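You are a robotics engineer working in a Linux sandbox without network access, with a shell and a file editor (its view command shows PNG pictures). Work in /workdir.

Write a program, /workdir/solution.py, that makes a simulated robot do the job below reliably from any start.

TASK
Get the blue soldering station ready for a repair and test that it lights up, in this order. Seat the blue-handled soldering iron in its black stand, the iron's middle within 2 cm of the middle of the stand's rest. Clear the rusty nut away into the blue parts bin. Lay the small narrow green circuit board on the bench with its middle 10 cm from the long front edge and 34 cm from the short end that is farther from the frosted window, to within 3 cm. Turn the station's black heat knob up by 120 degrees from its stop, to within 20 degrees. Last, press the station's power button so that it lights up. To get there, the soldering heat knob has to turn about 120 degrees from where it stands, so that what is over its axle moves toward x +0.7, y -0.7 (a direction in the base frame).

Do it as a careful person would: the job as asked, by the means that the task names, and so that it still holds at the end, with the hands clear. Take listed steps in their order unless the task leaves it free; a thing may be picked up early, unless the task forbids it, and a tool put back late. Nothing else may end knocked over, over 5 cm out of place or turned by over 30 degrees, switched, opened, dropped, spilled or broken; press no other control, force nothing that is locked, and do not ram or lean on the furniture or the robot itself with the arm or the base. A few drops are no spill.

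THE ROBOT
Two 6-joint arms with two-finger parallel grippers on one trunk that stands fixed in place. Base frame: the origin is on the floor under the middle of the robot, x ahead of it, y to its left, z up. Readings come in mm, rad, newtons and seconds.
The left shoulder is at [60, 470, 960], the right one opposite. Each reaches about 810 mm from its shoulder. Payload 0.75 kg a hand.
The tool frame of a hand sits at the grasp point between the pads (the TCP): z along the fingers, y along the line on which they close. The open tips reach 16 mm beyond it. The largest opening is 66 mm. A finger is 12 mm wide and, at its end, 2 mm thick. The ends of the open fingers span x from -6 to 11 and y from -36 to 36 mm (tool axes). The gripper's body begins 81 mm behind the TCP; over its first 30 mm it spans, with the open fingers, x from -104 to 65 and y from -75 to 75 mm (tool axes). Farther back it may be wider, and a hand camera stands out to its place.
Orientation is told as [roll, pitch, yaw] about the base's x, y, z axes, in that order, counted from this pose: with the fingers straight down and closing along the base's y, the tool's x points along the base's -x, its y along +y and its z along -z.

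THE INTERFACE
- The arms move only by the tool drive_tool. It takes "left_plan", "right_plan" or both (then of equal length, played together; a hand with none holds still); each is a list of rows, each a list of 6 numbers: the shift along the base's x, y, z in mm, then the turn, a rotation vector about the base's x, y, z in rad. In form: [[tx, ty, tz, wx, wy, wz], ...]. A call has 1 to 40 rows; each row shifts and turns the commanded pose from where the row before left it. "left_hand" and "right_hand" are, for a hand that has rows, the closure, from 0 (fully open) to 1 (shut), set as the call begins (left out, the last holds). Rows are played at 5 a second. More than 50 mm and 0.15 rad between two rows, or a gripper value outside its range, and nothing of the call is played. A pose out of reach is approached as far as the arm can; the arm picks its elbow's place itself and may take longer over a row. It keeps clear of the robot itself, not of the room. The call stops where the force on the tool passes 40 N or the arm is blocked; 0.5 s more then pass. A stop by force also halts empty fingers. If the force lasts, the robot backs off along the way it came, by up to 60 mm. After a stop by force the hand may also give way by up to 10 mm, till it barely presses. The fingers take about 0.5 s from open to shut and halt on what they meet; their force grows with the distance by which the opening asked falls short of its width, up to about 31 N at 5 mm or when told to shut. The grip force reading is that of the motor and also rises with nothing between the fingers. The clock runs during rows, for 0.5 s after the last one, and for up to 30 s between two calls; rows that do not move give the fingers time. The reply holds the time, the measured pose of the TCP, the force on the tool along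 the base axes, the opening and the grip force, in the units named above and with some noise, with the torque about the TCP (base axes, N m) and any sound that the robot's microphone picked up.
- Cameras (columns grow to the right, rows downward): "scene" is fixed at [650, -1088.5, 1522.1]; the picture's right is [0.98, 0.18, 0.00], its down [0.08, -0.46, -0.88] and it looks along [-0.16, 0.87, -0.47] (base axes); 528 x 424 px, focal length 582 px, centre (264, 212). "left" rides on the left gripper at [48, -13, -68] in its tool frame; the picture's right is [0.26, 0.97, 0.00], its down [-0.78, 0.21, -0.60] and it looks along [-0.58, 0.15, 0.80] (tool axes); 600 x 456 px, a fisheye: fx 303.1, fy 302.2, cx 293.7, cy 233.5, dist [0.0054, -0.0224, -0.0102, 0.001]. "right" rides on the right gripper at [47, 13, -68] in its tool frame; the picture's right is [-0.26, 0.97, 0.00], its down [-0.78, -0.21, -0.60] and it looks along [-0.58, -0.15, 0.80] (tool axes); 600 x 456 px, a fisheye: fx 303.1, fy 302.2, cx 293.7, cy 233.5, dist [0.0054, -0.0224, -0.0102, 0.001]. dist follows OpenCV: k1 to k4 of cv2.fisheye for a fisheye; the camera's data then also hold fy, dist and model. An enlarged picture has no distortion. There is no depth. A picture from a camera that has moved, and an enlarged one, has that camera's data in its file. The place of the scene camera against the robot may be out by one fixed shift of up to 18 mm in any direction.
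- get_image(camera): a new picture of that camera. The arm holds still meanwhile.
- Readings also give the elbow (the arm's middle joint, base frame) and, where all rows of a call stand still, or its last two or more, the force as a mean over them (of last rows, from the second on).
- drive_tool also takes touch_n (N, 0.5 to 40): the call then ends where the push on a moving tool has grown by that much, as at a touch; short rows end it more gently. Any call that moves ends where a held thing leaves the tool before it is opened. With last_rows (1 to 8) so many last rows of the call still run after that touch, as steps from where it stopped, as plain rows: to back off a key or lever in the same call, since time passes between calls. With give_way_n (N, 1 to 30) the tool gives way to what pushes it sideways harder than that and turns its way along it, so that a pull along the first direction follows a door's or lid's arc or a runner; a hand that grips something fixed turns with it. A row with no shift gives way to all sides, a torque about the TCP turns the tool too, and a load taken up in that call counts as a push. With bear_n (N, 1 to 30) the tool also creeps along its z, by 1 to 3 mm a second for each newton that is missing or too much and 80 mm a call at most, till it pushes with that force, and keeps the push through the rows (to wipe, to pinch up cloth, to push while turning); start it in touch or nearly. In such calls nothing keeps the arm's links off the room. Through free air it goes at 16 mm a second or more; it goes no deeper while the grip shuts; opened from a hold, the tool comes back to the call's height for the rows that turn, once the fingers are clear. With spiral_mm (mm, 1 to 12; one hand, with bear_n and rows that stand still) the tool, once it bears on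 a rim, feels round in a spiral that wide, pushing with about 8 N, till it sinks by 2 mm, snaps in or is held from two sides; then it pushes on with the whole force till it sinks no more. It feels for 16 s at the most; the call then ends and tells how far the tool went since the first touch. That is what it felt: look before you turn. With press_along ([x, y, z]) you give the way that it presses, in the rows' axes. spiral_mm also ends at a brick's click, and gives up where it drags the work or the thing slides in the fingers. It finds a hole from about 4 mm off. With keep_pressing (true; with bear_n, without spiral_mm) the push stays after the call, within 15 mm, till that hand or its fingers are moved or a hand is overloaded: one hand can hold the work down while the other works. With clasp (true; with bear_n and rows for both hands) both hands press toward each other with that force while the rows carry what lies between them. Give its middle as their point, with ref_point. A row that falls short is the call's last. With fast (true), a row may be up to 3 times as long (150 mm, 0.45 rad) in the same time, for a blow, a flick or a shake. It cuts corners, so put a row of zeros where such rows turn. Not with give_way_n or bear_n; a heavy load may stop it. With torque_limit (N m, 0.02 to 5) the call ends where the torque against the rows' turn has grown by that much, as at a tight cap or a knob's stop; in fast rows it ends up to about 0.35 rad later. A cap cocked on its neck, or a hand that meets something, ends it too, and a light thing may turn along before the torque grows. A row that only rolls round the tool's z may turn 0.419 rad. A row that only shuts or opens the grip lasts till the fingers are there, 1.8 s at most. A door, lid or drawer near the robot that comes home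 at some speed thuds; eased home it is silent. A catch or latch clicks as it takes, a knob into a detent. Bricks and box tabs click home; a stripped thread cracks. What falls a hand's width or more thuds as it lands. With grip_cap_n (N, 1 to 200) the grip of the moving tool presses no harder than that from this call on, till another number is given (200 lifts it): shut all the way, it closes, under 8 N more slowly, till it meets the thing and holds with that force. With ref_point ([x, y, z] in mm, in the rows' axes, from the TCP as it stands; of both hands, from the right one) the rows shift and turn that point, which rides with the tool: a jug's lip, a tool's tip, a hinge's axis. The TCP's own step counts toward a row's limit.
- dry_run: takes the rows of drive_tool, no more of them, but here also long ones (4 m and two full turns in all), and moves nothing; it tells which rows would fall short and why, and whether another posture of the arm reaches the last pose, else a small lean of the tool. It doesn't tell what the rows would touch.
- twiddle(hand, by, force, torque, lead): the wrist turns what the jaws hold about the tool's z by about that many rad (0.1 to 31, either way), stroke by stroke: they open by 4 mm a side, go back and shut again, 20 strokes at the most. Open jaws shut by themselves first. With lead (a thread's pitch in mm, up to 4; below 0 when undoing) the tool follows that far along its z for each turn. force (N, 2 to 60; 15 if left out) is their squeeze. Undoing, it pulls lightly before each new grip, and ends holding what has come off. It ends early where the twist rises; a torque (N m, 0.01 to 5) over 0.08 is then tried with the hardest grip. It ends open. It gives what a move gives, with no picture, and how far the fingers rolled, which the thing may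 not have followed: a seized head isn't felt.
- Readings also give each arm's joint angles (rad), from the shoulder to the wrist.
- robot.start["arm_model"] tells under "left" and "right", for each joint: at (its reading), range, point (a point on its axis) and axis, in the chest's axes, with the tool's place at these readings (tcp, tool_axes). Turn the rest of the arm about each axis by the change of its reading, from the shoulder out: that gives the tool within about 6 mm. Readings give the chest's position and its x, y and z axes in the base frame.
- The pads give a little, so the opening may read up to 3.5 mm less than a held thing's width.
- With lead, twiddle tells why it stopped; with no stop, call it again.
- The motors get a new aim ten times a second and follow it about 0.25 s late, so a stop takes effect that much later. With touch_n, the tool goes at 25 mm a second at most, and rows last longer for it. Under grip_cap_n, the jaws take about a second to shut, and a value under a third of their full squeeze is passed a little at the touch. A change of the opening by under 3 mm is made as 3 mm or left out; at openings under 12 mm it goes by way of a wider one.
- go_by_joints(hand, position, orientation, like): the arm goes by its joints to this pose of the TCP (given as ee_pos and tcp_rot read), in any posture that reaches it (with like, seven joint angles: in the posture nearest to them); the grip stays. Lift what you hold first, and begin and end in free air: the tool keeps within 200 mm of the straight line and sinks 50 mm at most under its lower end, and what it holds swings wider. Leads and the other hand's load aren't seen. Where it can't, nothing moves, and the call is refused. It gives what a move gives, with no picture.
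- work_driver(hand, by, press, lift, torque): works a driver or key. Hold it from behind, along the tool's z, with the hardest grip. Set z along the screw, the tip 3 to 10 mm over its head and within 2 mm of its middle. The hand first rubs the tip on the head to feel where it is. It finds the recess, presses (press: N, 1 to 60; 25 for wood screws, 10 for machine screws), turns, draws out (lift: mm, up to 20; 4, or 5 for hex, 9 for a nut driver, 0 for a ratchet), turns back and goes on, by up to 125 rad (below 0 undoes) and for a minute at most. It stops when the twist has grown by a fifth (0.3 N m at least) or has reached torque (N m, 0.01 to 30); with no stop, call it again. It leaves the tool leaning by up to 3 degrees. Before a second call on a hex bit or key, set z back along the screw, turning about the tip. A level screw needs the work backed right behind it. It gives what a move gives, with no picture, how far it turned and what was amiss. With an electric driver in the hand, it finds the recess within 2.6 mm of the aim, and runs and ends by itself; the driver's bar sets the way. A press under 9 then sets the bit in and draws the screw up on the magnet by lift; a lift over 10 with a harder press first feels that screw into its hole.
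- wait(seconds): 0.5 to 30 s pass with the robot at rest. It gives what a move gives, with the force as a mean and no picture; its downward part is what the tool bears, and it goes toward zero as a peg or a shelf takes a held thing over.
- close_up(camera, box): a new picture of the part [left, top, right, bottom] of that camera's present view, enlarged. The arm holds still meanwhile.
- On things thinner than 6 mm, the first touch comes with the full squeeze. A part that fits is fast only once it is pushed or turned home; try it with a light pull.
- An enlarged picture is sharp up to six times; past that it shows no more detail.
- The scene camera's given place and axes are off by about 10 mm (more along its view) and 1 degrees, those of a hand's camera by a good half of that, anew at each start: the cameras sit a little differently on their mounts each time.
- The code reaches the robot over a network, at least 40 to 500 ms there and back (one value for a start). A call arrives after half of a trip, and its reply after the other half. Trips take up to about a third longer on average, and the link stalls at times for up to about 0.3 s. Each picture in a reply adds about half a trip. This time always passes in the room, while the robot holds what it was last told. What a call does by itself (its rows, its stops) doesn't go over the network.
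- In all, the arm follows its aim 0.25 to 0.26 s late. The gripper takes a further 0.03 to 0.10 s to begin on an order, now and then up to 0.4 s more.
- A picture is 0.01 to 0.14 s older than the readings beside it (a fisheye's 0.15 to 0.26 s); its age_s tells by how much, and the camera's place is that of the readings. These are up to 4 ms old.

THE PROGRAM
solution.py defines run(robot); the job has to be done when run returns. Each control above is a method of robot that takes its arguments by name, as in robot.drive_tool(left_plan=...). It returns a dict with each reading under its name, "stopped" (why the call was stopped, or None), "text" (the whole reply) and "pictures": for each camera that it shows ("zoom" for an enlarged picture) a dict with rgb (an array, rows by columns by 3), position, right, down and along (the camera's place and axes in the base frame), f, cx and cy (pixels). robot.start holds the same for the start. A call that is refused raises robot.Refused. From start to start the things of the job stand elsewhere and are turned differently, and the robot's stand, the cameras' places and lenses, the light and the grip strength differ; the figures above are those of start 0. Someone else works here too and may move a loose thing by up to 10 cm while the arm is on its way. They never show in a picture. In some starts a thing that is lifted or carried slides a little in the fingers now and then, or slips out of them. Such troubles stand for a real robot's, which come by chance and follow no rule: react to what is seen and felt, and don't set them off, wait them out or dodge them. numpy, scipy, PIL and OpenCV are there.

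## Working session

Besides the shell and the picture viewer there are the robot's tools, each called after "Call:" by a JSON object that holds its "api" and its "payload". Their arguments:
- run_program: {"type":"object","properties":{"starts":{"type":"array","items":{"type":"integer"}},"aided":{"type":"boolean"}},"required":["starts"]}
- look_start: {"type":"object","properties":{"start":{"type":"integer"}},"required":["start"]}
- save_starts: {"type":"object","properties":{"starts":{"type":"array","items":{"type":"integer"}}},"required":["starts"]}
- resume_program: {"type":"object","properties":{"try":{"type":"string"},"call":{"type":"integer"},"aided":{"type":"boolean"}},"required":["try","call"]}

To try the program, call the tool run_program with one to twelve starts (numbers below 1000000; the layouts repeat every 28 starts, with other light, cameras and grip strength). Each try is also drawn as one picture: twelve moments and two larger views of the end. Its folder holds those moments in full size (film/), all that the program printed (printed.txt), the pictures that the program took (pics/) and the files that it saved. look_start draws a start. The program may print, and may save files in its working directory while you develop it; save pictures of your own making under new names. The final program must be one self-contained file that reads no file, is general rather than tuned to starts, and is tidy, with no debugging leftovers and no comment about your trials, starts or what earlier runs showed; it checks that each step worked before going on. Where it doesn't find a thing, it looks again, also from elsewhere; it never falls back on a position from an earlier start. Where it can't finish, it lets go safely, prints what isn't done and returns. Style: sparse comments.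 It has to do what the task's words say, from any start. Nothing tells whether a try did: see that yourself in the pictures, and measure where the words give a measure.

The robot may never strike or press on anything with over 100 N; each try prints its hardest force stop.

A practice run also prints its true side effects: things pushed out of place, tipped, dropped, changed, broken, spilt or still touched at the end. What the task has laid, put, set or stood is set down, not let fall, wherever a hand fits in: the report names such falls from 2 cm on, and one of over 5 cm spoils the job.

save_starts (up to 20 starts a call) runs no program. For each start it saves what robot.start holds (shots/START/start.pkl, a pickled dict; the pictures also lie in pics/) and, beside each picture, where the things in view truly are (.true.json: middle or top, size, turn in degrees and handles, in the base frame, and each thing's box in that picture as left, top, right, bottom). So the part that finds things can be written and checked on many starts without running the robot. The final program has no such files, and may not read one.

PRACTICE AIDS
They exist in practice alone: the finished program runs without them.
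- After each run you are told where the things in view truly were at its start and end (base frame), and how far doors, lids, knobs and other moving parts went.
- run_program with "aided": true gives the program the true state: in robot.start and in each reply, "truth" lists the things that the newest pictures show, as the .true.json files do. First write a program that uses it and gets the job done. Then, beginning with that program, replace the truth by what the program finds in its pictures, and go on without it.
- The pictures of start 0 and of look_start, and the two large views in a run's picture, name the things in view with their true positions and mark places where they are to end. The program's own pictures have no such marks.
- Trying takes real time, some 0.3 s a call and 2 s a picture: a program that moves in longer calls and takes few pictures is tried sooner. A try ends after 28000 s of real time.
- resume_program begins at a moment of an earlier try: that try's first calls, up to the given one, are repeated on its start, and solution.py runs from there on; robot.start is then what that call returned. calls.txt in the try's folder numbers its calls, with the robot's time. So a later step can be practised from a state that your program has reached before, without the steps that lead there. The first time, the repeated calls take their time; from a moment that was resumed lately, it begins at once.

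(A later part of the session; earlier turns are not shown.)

```bash
cd /workdir; wc -l src/*.py dev/*.py dev/*.sh; ls; ls -d tries/* 2>/dev/null | tail -20
```

```text
   100 src/a_kin.py
   222 src/b_view.py
   305 src/c_things.py
   152 src/d_arm.py
   274 src/e_cell.py
   579 src/f_job.py
    78 dev/base.py
    19 dev/collect.py
     8 dev/data.py
    13 dev/dir1.py
    19 dev/dir2.py
    27 dev/dir3.py
     6 dev/ed.py
    25 dev/ex1.py
    27 dev/ex2.py
    41 dev/ex3.py
    48 dev/ex4.py
    19 dev/exp_press.py
    19 dev/exp_seat.py
    35 dev/lag2.py
    14 dev/lag3.py
    23 dev/lag4.py
    37 dev/lagfit.py
    20 dev/lagtrace.py
    72 dev/loc0.py
    15 dev/mont.py
    35 dev/p1.py
    14 dev/p2.py
     7 dev/p3.py
     5 dev/p4.py
     9 dev/pan.py
    27 dev/pan2.py
    21 dev/pan3.py
     8 dev/pan4.py
    11 dev/pics.py
    23 dev/plan.py
    52 dev/prep.py
    58 dev/replay.py
    15 dev/seatsum.py
    15 dev/seq.py
    19 dev/sets.py
    32 dev/survey_eval.py
    18 dev/sv.py
    11 dev/swept.py
    18 dev/t1.py
    15 dev/t10.py
    20 dev/t11.py
    21 dev/t12.py
    17 dev/t13.py
    11 dev/t14.py
    18 dev/t15.py
    10 dev/t16.py
     9 dev/t17.py
    12 dev/t18.py
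    18 dev/t19.py
    10 dev/t2.py
    16 dev/t3.py
    18 dev/t4.py
    14 dev/t5.py
    24 dev/t6.py
    12 dev/t7.py
    42 dev/t8.py
    13 dev/t9.py
    12 dev/truth.py
    63 dev/wrap.py
    10 dev/build.sh
    14 dev/t.sh
     3 dev/tr.sh
  2997 total
dev
pics
runs
shots
solution.py
src
start0
```

```bash
cd /workdir; cat src/f_job.py
```

```text
# ---------------------------------------------------------------- the job

# Seated, the handle lies in the rear V and the shaft in the front one: the iron's middle from the rest's, and its dip.
SEAT, DIP = np.array([3.0, 0, 5]), np.radians(6)
WIDTHS = {IRON: (13, 25), STAND: (0.3, 9), NUT: (14, 29), BOARD: (13, 23)}
BOARD_PLACE = (340, 100)
KNOB, BUTTON = np.array([-16.4, -26, 0]), np.array([-4.8, 34, 0])
# The pointer's angle from straight up, clockwise, when the knob is at its stop.
STOP, HEAT = np.radians(-120), np.radians(120)


def lean(R):
    return (np.degrees(np.arccos(min(1, -R[2, 2]))) / 15) ** 2


def grip_ways(point, R, gaps, reach, floor):
    """Ways to straddle a point: with the tips past it by a depth in reach, and by floor or more over the bench."""
    for extra, gap in gaps:
        drop = max(-(R[2] @ [x, y, 0]) for x in (-5, 5) for y in (-gap / 2 - 1, gap / 2 + 1))
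        depth = min(reach[1], (point[2] - TOP - floor - drop) / -R[2, 2])
        if depth >= reach[0]:
            yield Way(extra + lean(R) + (reach[1] - depth) / 2, point - R @ [4.5, 0, 16 - depth], R, gap, -45 * R[:, 2])


class Job(Workplace):
    def __init__(self, robot):
        super().__init__(robot)
        self.nose = self.home = None

    def poised(self, arm, way):
        """Whether the arm is near the start of the way, and can reach its end."""
        shift, angle = span(arm.pose, way.at(1))
        return shift < 14 and angle < 0.2 and all(arm.solve(*way.at(share)) is not None for share in (0, 0.5, 1))

    def pick(self, arm, shape, plan, dearest=np.inf):
        """Take a thing, looking at it afresh from just above, unless there is no way cheap enough."""
        if shape not in self.things:
            self.hunt(arm, shape)
        for _ in range(8):
            planned = self.things[shape]
            way = plan(planned)
            if way is None or way.cost > dearest:
                return False
            if abs(arm.gap - way.gap) > 3:
                arm.set_gap(way.gap)
            self.approach(arm, way)
            if not self.find(shape, [self.look(arm)]):
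                self.hunt(arm, shape)
                if np.linalg.norm(self.things[shape].p - planned.p) > 10:
                    continue
                self.approach(arm, way)
                self.look(arm)
            thing = self.things[shape]
            way.follow(planned, thing)
            if not self.poised(arm, way):
                continue
            self.straight(arm, way.at(0.4), within=2.5)
            self.straight(arm, way.at(0), step=5, within=4, tries=2)
            arm.set_gap(0)
            p, R = arm.pose
            if WIDTHS[shape][0] < arm.gap < WIDTHS[shape][1]:
                arm.load = Thing(shape, (thing.p - p) @ R + [0, (p - way.p) @ R[:, 1], 0], R.T @ thing.R)
                return True
            self.withdraw(arm, way.gap)
            self.hunt(arm, shape)
        raise Trouble(f"the {NAMES[shape]} could not be gripped")

    def let_go(self, arm, gap):
        if arm.load is not None:
            self.things[arm.load.shape], arm.load = arm.load.held_by(*arm.pose), None
        arm.set_gap(gap)

    def withdraw(self, arm, gap):
        """Open the fingers and draw them back along their length."""
        self.let_go(arm, gap)
        p, R = arm.pose
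        self.straight(arm, (p - 45 * R[:, 2], R))

    def overhang(self, thing):
        """By how much a thing comes too near the bench's edges."""
        return max(0, 12 + thing.shape.footprint[2] - ((thing.world(thing.shape.middle) - self.corner) @ self.axes)[:2].min())

    def slide(self, arm, shape, plan, drawback, lengths, yaws=(0,)):
        """Grip a thing and slide it over the bench to the place with the least drawback."""
        if not self.pick(arm, shape, plan):
            raise Trouble(f"the {NAMES[shape]} cannot be reached")
        (p, R), ways = arm.pose, []
        start = arm.load.held_by(p, R)
        for angle, length, yaw in itertools.product(degrees(0, 340, 20), lengths, yaws):
            moved = Thing(shape, start.p + rz(angle) @ [length, 0, 0], rz(yaw) @ start.R)
            end = moved.p + rz(yaw) @ (p - start.p)
            cost = drawback(moved) + self.overhang(moved) + length / 10 + 10 * abs(yaw)
            ways.append(Way(cost, end, rz(yaw) @ R, 30, (p - end) / 2, (0, 0, -yaw / 2)))
        way = self.best_way(arm, ways)
        if way:
            self.straight(arm, way.at(0), step=6, within=4, tries=2)
        self.withdraw(arm, arm.gap + 18)
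        self.hunt(arm, shape)
        self.trace()

    def near_lead(self, thing):
        """By how much a thing that lies on the bench comes too near the lead."""
        X = thing.world(np.outer(np.linspace(*thing.shape.footprint[:2], 9), [1, 0, 0]))
        return 0 if self.lead is None else max(0, 28 - self.lead.query(X)[0].min())

    def lower(self, arm, way):
        """Go down the way till the load rests."""
        self.straight(arm, way.at(0.45), within=2.5)
        self.straight(arm, way.at(-0.035), step=4, within=3, tries=2)

    def set_down(self, arm, drawback=lambda thing: 0):
        """Put the load, if it is still there, on the free spot nearby that has the least drawback."""
        if self.lost(arm):
            return self.let_go(arm, OPEN)
        (p, R), shape, ways = arm.pose, arm.load.shape, []
        start = arm.load.held_by(p, R)
        for along, deep, yaw in itertools.product(range(30, 420, 25), range(30, 260, 25), (0, -0.5, 0.5)):
            moved = Thing(shape, self.spot(along, deep, shape.height), rz(yaw) @ start.R)
            cost = drawback(moved) + self.overhang(moved) + self.near_lead(moved) + np.linalg.norm(moved.p - start.p) / 12 + 4 * abs(yaw)
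            ways.append(Way(cost, moved.p + rz(yaw) @ (p - start.p), rz(yaw) @ R, 36, 30 * UP))
        way = self.best_way(arm, ways) or Way(0, p + (TOP + shape.height - start.p[2]) * UP, R, 36, 30 * UP)
        self.approach(arm, way)
        if not self.lost(arm):
            self.locate(arm, arm.view(arm.snap()))
            self.lower(arm, way)
        self.withdraw(arm, way.gap)

    def carry(self, arm, target, plan):
        """Bring the load over its place, or else be rid of it. The hand hides the target from there, so it looks from beside it."""
        for _ in range(8):
            load, way = arm.load, plan(arm.load)
            if way is None:
                break
            self.approach(arm, way)
            if self.lost(arm):
                break
            self.look(arm)
            way.allow_for(load, arm.load)
            if target:
                planned = self.things[target]
                self.hunt(arm, target)
                target = target if np.linalg.norm(self.things[target].p - planned.p) > 30 else None
            elif self.poised(arm, way):
                return way
        self.set_down(arm)
        return None

    def lying(self, stand):
        """The stand's axes, turned to the way that the iron is to point."""
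        return stand.R @ rz(np.pi * (stand.R[:, 0] @ self.nose < 0))

    def cramp(self, stand):
        """By how much a seated iron and the start of its lead lack room beside the bin and before the station."""
        X = stand.p + np.outer(np.linspace(-105, 115, 23), self.lying(stand)[:, 0])
        room = [distance_to(self.things[STATION], X, [((-20, -65, -26), (150, 65, 69))])]
        room += [distance_to(self.things[BIN], X, [BIN.bounds])] if BIN in self.things else []
        return max(0, 45 - np.min(room))

    def strayed(self, stand):
        return max(np.linalg.norm(stand.world(X) - self.home.world(X)) for X in (0 * UP, STAND.middle))

    def stand_way(self, stand):
        ways = []
        for plate, flip, pitch, roll in itertools.product((-29, 26), (-1, 1), degrees(-40, 40, 8), degrees(-30, 30, 6)):
            R = stand.R @ ry(roll) @ rz(flip * np.pi / 2) @ ry(pitch) @ DOWN
            for way in grip_ways(stand.world([plate, 0, -5]), R, ((0, 26),), (6, 10), 11):
                way.cost += 12 * abs(roll) + (plate < 0)
                ways.append(way)
        return self.best_way(self.right, ways, skip=(STAND,))

    def seat_way(self, load, misses=degrees(-24, 24, 8)):
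        """How to lower an iron that lies so in the hand onto the rest; if it comes in askew, it swings between the pads."""
        arm, stand, ways = self.right, self.things[STAND], []
        for flip, roll, miss in itertools.product((0, np.pi), degrees(-60, 60, 10), misses):
            lying = self.lying(stand) @ rz(flip)
            R = lying @ ry(DIP + miss) @ rx(roll) @ load.R.T
            if -R[2, 2] > 0.7:
                ways.append(Way(10 * flip + lean(R) + 200 * miss**2, stand.p + lying @ SEAT - R @ load.p, R, 36, 45 * UP))
        held, arm.load = arm.load, load
        way = self.best_way(arm, ways, rests_on=(STAND,))
        arm.load = held
        return way

    def iron_way(self, iron):
        ways, seats = [], [np.inf]
        for flip, pitch, along in itertools.product((0, np.pi), degrees(-36, 36, 12), (-10, -3, -17)):
            rel = ry(pitch) @ rz(flip) @ DOWN
            seat = self.seat_way(Thing(IRON, [4.5, 0, 7] - along * rel[0], rel.T), [0])
            for roll in degrees(-40, 40, 5) if seat else ():
                for way in grip_ways(iron.world([along, 0, 0]), iron.R @ rx(roll) @ rel, ((0, 50), (1, 42), (2.5, 35)), (4, 10), -1):
                    way.cost += seat.cost + abs(along + 10) / 10
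                    ways.append(way)
            seats += [seat.cost] if seat else []
        for way in ways:
            way.cost -= min(seats)
        return self.best_way(self.right, ways, skip=(IRON,))

    def drag_way(self, iron):
        """Any grip of the handle, even a shallow one with a finger on the bench."""
        ways = []
        for flip, pitch, roll, along in itertools.product((0, np.pi), degrees(-36, 36, 12), degrees(-48, 48, 4), (-10, -35, -60, -80)):
            R = iron.R @ rx(roll) @ ry(pitch) @ rz(flip) @ DOWN
            for way in grip_ways(iron.world([along, 0, 0]), R, ((0, 36), (2, 30)), (4, 10), -5):
                way.cost += 10 * abs(roll) + abs(along + 35) / 15
                ways.append(way)
        return self.best_way(self.right, ways, skip=(IRON,))

    def awkward(self, arm, thing):
        """The drawback of a place that is far from the arm's shoulder, near other things or near the board's place."""
        room = [distance_to(other, thing.p) for other in self.things.values() if other.shape is not thing.shape]
        room.append(np.linalg.norm(thing.p - self.spot(*BOARD_PLACE)) - 40)
        return max(0, np.hypot(*(thing.p - SHOULDER[arm.side])[:2]) - 610) / 2.5 + max(0, 60 - min(room)) / 2

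    def from_tail(self, thing):
        """How far a thing lies from under the seated iron's tail and the start of its lead."""
        stand = self.things[STAND]
        X = stand.p + np.outer(np.linspace(-150, -40, 12), self.lying(stand)[:, 0])
        return distance_to(thing, X * [1, 1, 0] + thing.p[2] * UP).min()

    def move_aside(self, shape):
        """Put the nut or the board where the hand that is to take it gets at it freely."""
        taker, plan = (self.left, lambda nut: self.nut_way(nut, self.right)) if shape is NUT else (self.right, self.board_way)
        if self.pick(self.right, shape, plan):
            self.set_down(self.right, lambda thing: self.awkward(taker, thing) + max(0, 60 - self.from_tail(thing)))
            self.hunt(self.right, shape)
            self.trace()

    def look_round(self, arm, point, swings):
        self.views = []
        for swing in swings:
            facing = self.heading((90 if arm is self.right else 0) + swing)
            self.travel(arm, self.vantage(arm, point + rz(facing) @ [0, -2 * swing, 0], facing))
            self.look(arm)
        return self.views

    def iron_offset(self, swings=(-25, 25)):
        """How far the iron's middle is from that of the rest."""
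        arm = self.right
        arm.set_gap(OPEN)
        views = self.look_round(arm, self.things[STAND].p, swings)
        for shape in (STAND, IRON):
            if not self.find(shape, views):
                self.hunt(arm, shape)
        self.trace()
        return np.linalg.norm(self.things[IRON].p - self.things[STAND].p)

    def make_room(self):
        arm = self.right
        if STAND not in self.things:
            self.hunt(arm, STAND)
        # Pointing away from the station and the way it lies, the iron bends its lead least.
        self.nose = self.axes @ [1, -0.8, 0]
        self.nose = self.lying(self.things[STAND])[:, 0]
        self.home = self.things[STAND]
        if self.cramp(self.home) > 27:
            self.slide(arm, STAND, self.stand_way, lambda stand: self.cramp(stand) + 10 * max(0, self.strayed(stand) - 34),
                       (16, 25, 33), degrees(-18, 18, 6))
        for shape in (NUT, BOARD):
            if shape in self.things and self.from_tail(self.things[shape]) < 20:
                self.move_aside(shape)

    def seat_iron(self):
        arm, tipped = self.right, 0
        for attempt in range(9):
            may_drag = attempt < 2 and (IRON not in self.things or np.linalg.norm(self.things[IRON].p - self.things[STAND].p) > 100)
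            if not self.pick(arm, IRON, self.iron_way, 40 if may_drag else np.inf):
                self.slide(arm, IRON, self.drag_way, lambda iron: self.awkward(arm, iron), (40, 70, 100))
                continue
            self.lead = None
            if tipped:
                self.free_lead()
            if way := self.carry(arm, STAND, self.seat_way):
                self.lower(arm, way)
                # With its flange against the front V, the iron's weight is well ahead of the rear one.
                forward = unit(way.R @ arm.load.R[:, 0] * [1, 1, 0]) * (11 if self.strayed(self.things[STAND]) < 38 else 6)
                self.straight(arm, (way.at(-0.035)[0] + forward, way.R), step=2)
                self.withdraw(arm, way.gap)
            offset = self.iron_offset()
            if offset < 17.5 and self.things[IRON].R[2, 0] < 0.08 or offset < 18.5 and tipped > 1:
                return
            tipped += offset < 40
        raise Trouble("the iron does not stay in its stand")

    def keep_iron(self):
        if self.iron_offset() > 19 and self.iron_offset((5, -45)) > 19:
            self.seat_iron()

    def free_lead(self):
        """Hold the iron high, so that its lead comes off whatever it has caught on."""
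        arm = self.right
        self.travel(arm, self.vantage(arm, self.spot(230, 90), bearing(-arm.pose[1][:, 0]), 300))

    def nut_way(self, nut, arm=None):
        ways = []
        for flat, skew, pitch, roll in itertools.product(degrees(0, 300, 60), degrees(-15, 15, 15), degrees(-40, 40, 8), degrees(-16, 16, 8)):
            R = nut.R @ rz(flat + skew) @ rx(roll) @ ry(pitch) @ DOWN
            for way in grip_ways(nut.p, R, ((0, 46), (1, 39), (2.5, 33)), (2, 8), -2):
                way.cost += abs(skew) * 6 + abs(roll) * 8
                ways.append(way)
        return self.best_way(arm or self.left, ways, skip=(NUT,))

    def bin_way(self, load):
        """The hand just fits into the bin with its rail along it, if it leans outward and swings in on the way down."""
        arm, bin_, ways = self.left, self.things[BIN], []
        across = bin_.R[:, 1] * np.sign(bin_.R[:, 1] @ (bin_.p - SHOULDER[arm.side]))
        along = np.cross(UP, across)
        lowest = np.concatenate([load.world(load.shape.corners), box((0, 9.5), (-17, 17), (16, 16))])
        for tilt, roll, (drop, dear) in itertools.product(degrees(0, 42, 6), degrees(-10, 10, 10), ((0, 0), (11, 4), (30, 25))):
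            R = rz(bearing(across)) @ rx(roll) @ hand_rot(0, tilt)
            high = TOP + 4 + drop - (lowest @ R[2]).min()
            for out, aside, (swing, drift) in itertools.product(np.arange(-4, 51, 9), (-20, 0, 20), ((0, 0), (0.12, 0), (0.24, 0), (0.24, 15))):
                p = bin_.p + out * across + aside * along - R @ load.p
                cost = lean(R) / 2 + abs(aside) / 40 + swing + dear
                ways.append(Way(cost, np.array([*p[:2], high]), R, 32, (150 - drop) * UP + drift * across, -swing * along))
        return self.best_way(arm, ways, floor=BIN)

    def park(self, arm):
        """Take the hand up and out of the other's way."""
        self.travel(arm, nearest(arm.side, SHOULDER[arm.side] * [1, 0.9, 1] + [290, 0, 185], hand_rot(0)))

    def wake_left(self):
        """Calibrate the left camera and find its place on the bench's map."""
        arm = self.left
        arm.jump(np.array([350, 250, 1170.0]), hand_rot(-np.pi / 4))
        shots = [arm.snap()]
        for place, swing, high in (((30, 230), 0, 205), ((70, 110), 15, 180), ((110, 170), -25, 190), ((60, 60), 45, 210)):
            arm.follow(arm.glide(arm.q, self.vantage(arm, self.spot(*place), self.heading(swing), high)))
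            shots.append(arm.snap())
            if len(shots) > 2 and arm.calibrate(shots):
                views = [view for view in map(arm.view, shots[:0:-1]) if self.locate(arm, view)]
                if len(views) > 1:
                    self.views += views
                    return
        raise Trouble("the left camera does not know the bench")

    def shows_nut(self, view):
        """Whether a small dark lump that is not blue lies on the bin's floor."""
        X = self.things[BIN].world(np.dstack(np.meshgrid(np.arange(-112, 113), np.arange(-72, 73), [-53])))
        seen, blueness = view.sample(view.seen, X), view.sample(view.blue - view.red, X)
        if seen.sum() < 1500 or np.median(blueness[seen]) < 0.5:
            return False
        lumps = morph(seen & (blueness < 0.55 * np.median(blueness[seen])), cv2.MORPH_OPEN, 9)
        _, label, sizes, _ = cv2.connectedComponentsWithStats(lumps.astype(np.uint8))
        return any(area > 120 and max(width, height) < 60 and np.median(view.sample(view.light, X[label == k])) < -0.7
                   for k, (_, _, width, height, area) in enumerate(sizes))

    def drop_nut(self, arm):
        """Release the held nut on the bin's floor; whether it is then seen there."""
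        way, binned = self.carry(arm, BIN, self.bin_way), False
        if way:
            for share in (0.75, 0.45, 0.15):
                self.straight(arm, way.at(share), step=10, within=3)
            self.straight(arm, way.at(0), step=5, within=3, tries=2)
            self.let_go(arm, way.gap)
            for share in (0.15, 0.45, 0.75, 1):
                self.straight(arm, way.at(share), step=10, within=4)
                binned = binned or self.shows_nut(arm.view(arm.snap()))
        for swing in (60, -60):
            if not binned:
                arm.set_gap(OPEN)
                self.travel(arm, self.vantage(arm, self.things[BIN].p + 30 * self.axes[:, 0], self.heading(swing), 210))
                binned = self.shows_nut(self.look(arm))
        return binned

    def bin_nut(self):
        arm = self.left
        self.park(self.right)
        self.wake_left()
        if not self.find(BIN, self.views):
            self.hunt(arm, BIN)
        for shape in (BOARD, NUT):
            self.find(shape, self.views)
        self.trace()
        for attempt in range(6):
            if not self.pick(arm, NUT, self.nut_way, 35 if attempt < 2 else np.inf):
                self.park(arm)
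                self.move_aside(NUT)
                self.park(self.right)
                continue
            if not self.drop_nut(arm):
                self.hunt(arm, NUT)
                if distance_to(self.things[BIN], self.things[NUT].p, [BIN.bounds]) > 0:
                    continue
            del self.things[NUT]
            return self.park(arm)
        raise Trouble("the nut does not get into the bin")

    def board_way(self, board):
        arm, ways = self.right, []
        for flip, pitch in itertools.product((0, np.pi), degrees(-42, 42, 7)):
            rel = rz(flip) @ ry(pitch) @ DOWN
            lays = [arm.solve(self.spot(*BOARD_PLACE, 10), rz(yaw) @ rel) for yaw in degrees(0, 330, 30)]
            lay = min([strain(q) for q in lays if q is not None], default=60)
            for along, roll in itertools.product((0, -12, 12, -24, 24), degrees(-12, 12, 6)):
                for way in grip_ways(board.world([along, 0, 2.5]), board.R @ rx(roll) @ rel, ((0, 44), (1, 37), (2.5, 31)), (3, 8), -2):
                    way.cost += lay + abs(along) / 10 + abs(roll) * 20
                    ways.append(way)
        return self.best_way(arm, ways, skip=(BOARD,))

    def lay_way(self, load):
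        arm, ways = self.right, []
        for yaw, du, dv in itertools.product(degrees(0, 345, 15), (0, -12, 12), (0, -12, 12)):
            R = rz(yaw) @ load.R.T
            p = self.spot(BOARD_PLACE[0] + du, BOARD_PLACE[1] + dv, BOARD.height)
            cost = np.hypot(du, dv) / 2 + np.linalg.norm(rotvec(R @ arm.pose[1].T)) + self.near_lead(Thing(BOARD, p, rz(yaw)))
            ways.append(Way(cost, p - R @ load.p, R, 34, 30 * UP))
        return self.best_way(arm, ways)

    def lay_board(self):
        arm, goal = self.right, self.spot(*BOARD_PLACE)
        for _ in range(5):
            if not self.pick(arm, BOARD, self.board_way):
                break
            if way := self.carry(arm, None, self.lay_way):
                self.lower(arm, way)
                self.withdraw(arm, way.gap)
            arm.set_gap(OPEN)
            if not self.find(BOARD, self.look_round(arm, goal, (0,))):
                self.hunt(arm, BOARD)
            if np.linalg.norm((self.things[BOARD].p - goal)[:2]) < 21:
                return
        raise Trouble("the circuit board does not get to its place")

    def panel_pose(self, point, rise, side, roll=0.0):
        """The hand with the middle of its tips at a point of the station, coming from above by rise."""
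        station = self.things[STATION]
        R = station.R @ rx(roll) @ rz(side) @ hand_rot(0, np.pi / 2 - rise)
        return station.world(point) - R @ [4.5, 0, 16], R

    def knob_pose(self, rise, roll):
        return self.panel_pose([-3.5 - 5 * np.sin(rise), KNOB[1], 0] + rx(roll) @ [0, 0, -1.5], rise, 0, roll)

    def stroke_way(self, wanted):
        """The rise and the first and last roll of the longest free stroke, up to the wanted turn."""
        arm, best, rolls = self.right, None, degrees(-60, 60, 2.5)
        for rise in degrees(21, 60, 3):
            poses = [self.knob_pose(rise, roll) for roll in rolls]
            path = [arm.solve(*pose) for pose in poses]
            cost = np.full(len(rolls), np.inf)
            for k, q in enumerate(path):
                if q is not None and arm.solve(poses[k][0] - 45 * poses[k][1][:, 2], poses[k][1]) is not None:
                    cost[k] = strain(q) + self.crowding(arm, [q], 34, skip=(STATION,))
            for a, b in itertools.combinations(range(len(rolls)), 2):
                swept = min(rolls[b] - rolls[a], abs(wanted))
                total = cost[a:b + 1].max() + 3 * abs(wanted) / swept
                if total < (best[0] if best else 60):
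                    best = total, rise, *(rolls[a], rolls[a] + swept)[::int(np.sign(wanted))]
        if best is None:
            raise Trouble("the knob cannot be reached")
        way = Way(best[0], *self.knob_pose(*best[1:3]), 34, None)
        way.back, way.stroke = -45 * way.R[:, 2], best[1:]
        return way

    def face_panel(self, arm, way):
        """Go to the start of the way and measure the panel from there. Returns the view, or None if the panel does not fit it."""
        self.approach(arm, way)
        view, station = self.look(arm), self.things[STATION]
        moves = [[*axis, 0, 0, 0] for axis in station.R.T] + [[0, 0, 0, 0, 0, 0.01]]
        panel = fit(Thing(PANEL, station.p, station.R), [view], moves, 4.0)
        if panel.quality > 0.5 and abs(panel.p[2] - TOP - PANEL.height) < 6:
            self.things[STATION] = Thing(STATION, panel.p, panel.R)
            return view
        self.find(STATION, self.look_round(arm, station.world([-70, 0, 0]), (-20, 10)))
        return None

    def pointer(self, view):
        """The angle of the knob's white line from straight up, clockwise; None if it does not show."""
        angles, radii = degrees(-180, 179, 1), np.arange(3, 9, 0.75)
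        rays = np.stack([0 * angles, -np.sin(angles), np.cos(angles)], -1)
        px = view.pixel(self.things[STATION].world(KNOB + radii[:, None, None] * rays)).astype(np.float32)
        line = cv2.remap(view.light, px, None, cv2.INTER_LINEAR).mean(0)
        line = np.convolve(np.tile(line - np.median(line), 3), np.ones(21) / 21, "same")[len(angles):-len(angles)]
        return angles[line.argmax()] if line.max() > 0.4 else None

    def glimpse_way(self, rise, side):
        p, R = self.panel_pose(KNOB, rise, side)
        return self.best_way(self.right, [Way(back / 20, p - back * R[:, 2], R, 34, -5 * R[:, 2]) for back in (30, 50, 70)])

    def read_knob(self, arm, way):
        """The pointer's angle, seen from the start of the way or, where the lead hangs before it, from elsewhere."""
        others = itertools.starmap(self.glimpse_way, ((0.5, 0), (1.1, 0), (0.7, 0.35), (0.7, -0.35)))
        for way in itertools.chain([way], (other for other in others if other and other.cost < 25)):
            view = self.face_panel(arm, way)
            if view and (angle := self.pointer(view)) is not None:
                return angle
        return None

    def turn_knob(self):
        arm, wanted = self.right, HEAT
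        arm.set_gap(34)
        for _ in range(14):
            angle = self.read_knob(arm, self.stroke_way(wanted))
            wanted = wanted if angle is None else STOP + HEAT - angle
            if abs(wanted) < np.radians(8):
                return
            way = self.stroke_way(wanted)
            if not self.poised(arm, way):
                if not self.face_panel(arm, way):
                    continue
                way = self.stroke_way(wanted)
            rise, first, last = way.stroke
            self.straight(arm, way.at(0.5), within=2.5)
            self.straight(arm, way.at(0), step=5, within=2.5, tries=2)
            arm.set_gap(0)
            if 14 < arm.gap < 25:
                rolls = np.linspace(first, last, 2 + int(abs(last - first) / 0.05))[1:]
                arm.follow([nearest(arm.side, *self.knob_pose(rise, roll)) for roll in rolls])
                wanted -= 0.8 * (last - first)
            self.withdraw(arm, 34)
        raise Trouble("the heat knob does not get to its mark")

    def press_way(self):
        arm, ways = self.right, []
        for rise, side, roll in itertools.product(degrees(24, 48, 3), degrees(-20, 20, 10), degrees(-30, 30, 15)):
            p, R = self.panel_pose(BUTTON + [-5 * np.sin(rise), 0, 0] + rx(roll) @ [0, 0, -4], rise, side, roll)
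            pushed = arm.solve(p + 10 * self.things[STATION].R[:, 0], R)
            if pushed is not None:
                ways.append(Way(4 * rise + 6 * abs(side) + abs(roll) + 2 * strain(pushed), p, R, 0, -45 * R[:, 2]))
        way = self.best_way(arm, ways, skip=(STATION,))
        if way is None:
            raise Trouble("the power button cannot be reached")
        return way

    def lit(self, view):
        """Whether red digits glow in the display."""
        X = self.things[STATION].world(box([0], *(np.linspace(low + 3, high - 3, 40) for low, high in DISPLAY)))
        glowing = view.sample((view.red > 0.1) & (view.light > -1) & view.seen, X)
        return glowing.sum() > 0.1 * view.sample(view.seen, X).sum() + 10

    def switch_on(self):
        arm = self.right
        for _ in range(8):
            arm.set_gap(50)
            view = self.face_panel(arm, self.press_way())
            if view is None:
                continue
            if self.lit(view):
                return
            way, inward = self.press_way(), self.things[STATION].R[:, 0]
            arm.set_gap(0)
            self.straight(arm, (way.p - 10 * inward, way.R), within=2)
            clicks = arm.clicks
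            # The station slides easily, so the push creeps on only till the button clicks.
            for push in np.arange(-5, 6, 1.5):
                self.straight(arm, (way.p + push * inward, way.R), step=2, within=3.5 if push < -2 else np.inf, tries=2)
                if arm.clicks > clicks:
                    break
            self.straight(arm, (way.p - 15 * inward, way.R))
        raise Trouble("the station does not light up")

    def clear_off(self, arm):
        """Set down whatever the hand still holds, and take the hand away."""
        if arm.load is not None:
            self.set_down(arm)
        if self.corner is not None:
            self.park(arm)


def run(robot):
    job = Job(robot)
    steps = [("iron in its stand", [job.survey, job.make_room, job.seat_iron]),
             ("nut in the bin", [job.bin_nut, job.keep_iron]),
             ("circuit board in its place", [job.lay_board, job.keep_iron]),
             ("heat knob turned up", [job.turn_knob, job.keep_iron]),
             ("station switched on", [job.switch_on, job.keep_iron])]
    try:
        while steps:
            for action in steps[0][1]:
                action()
            steps.pop(0)
    except (Trouble, robot.Refused) as trouble:
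        print(f"Stopped: {trouble}. Not done: {', '.join(name for name, _ in steps)}.")
    for arm in (job.left, job.right):
        try:
            job.clear_off(arm)
        except (Trouble, robot.Refused) as trouble:
            print(f"The {arm.side} hand is not clear: {trouble}.")
```

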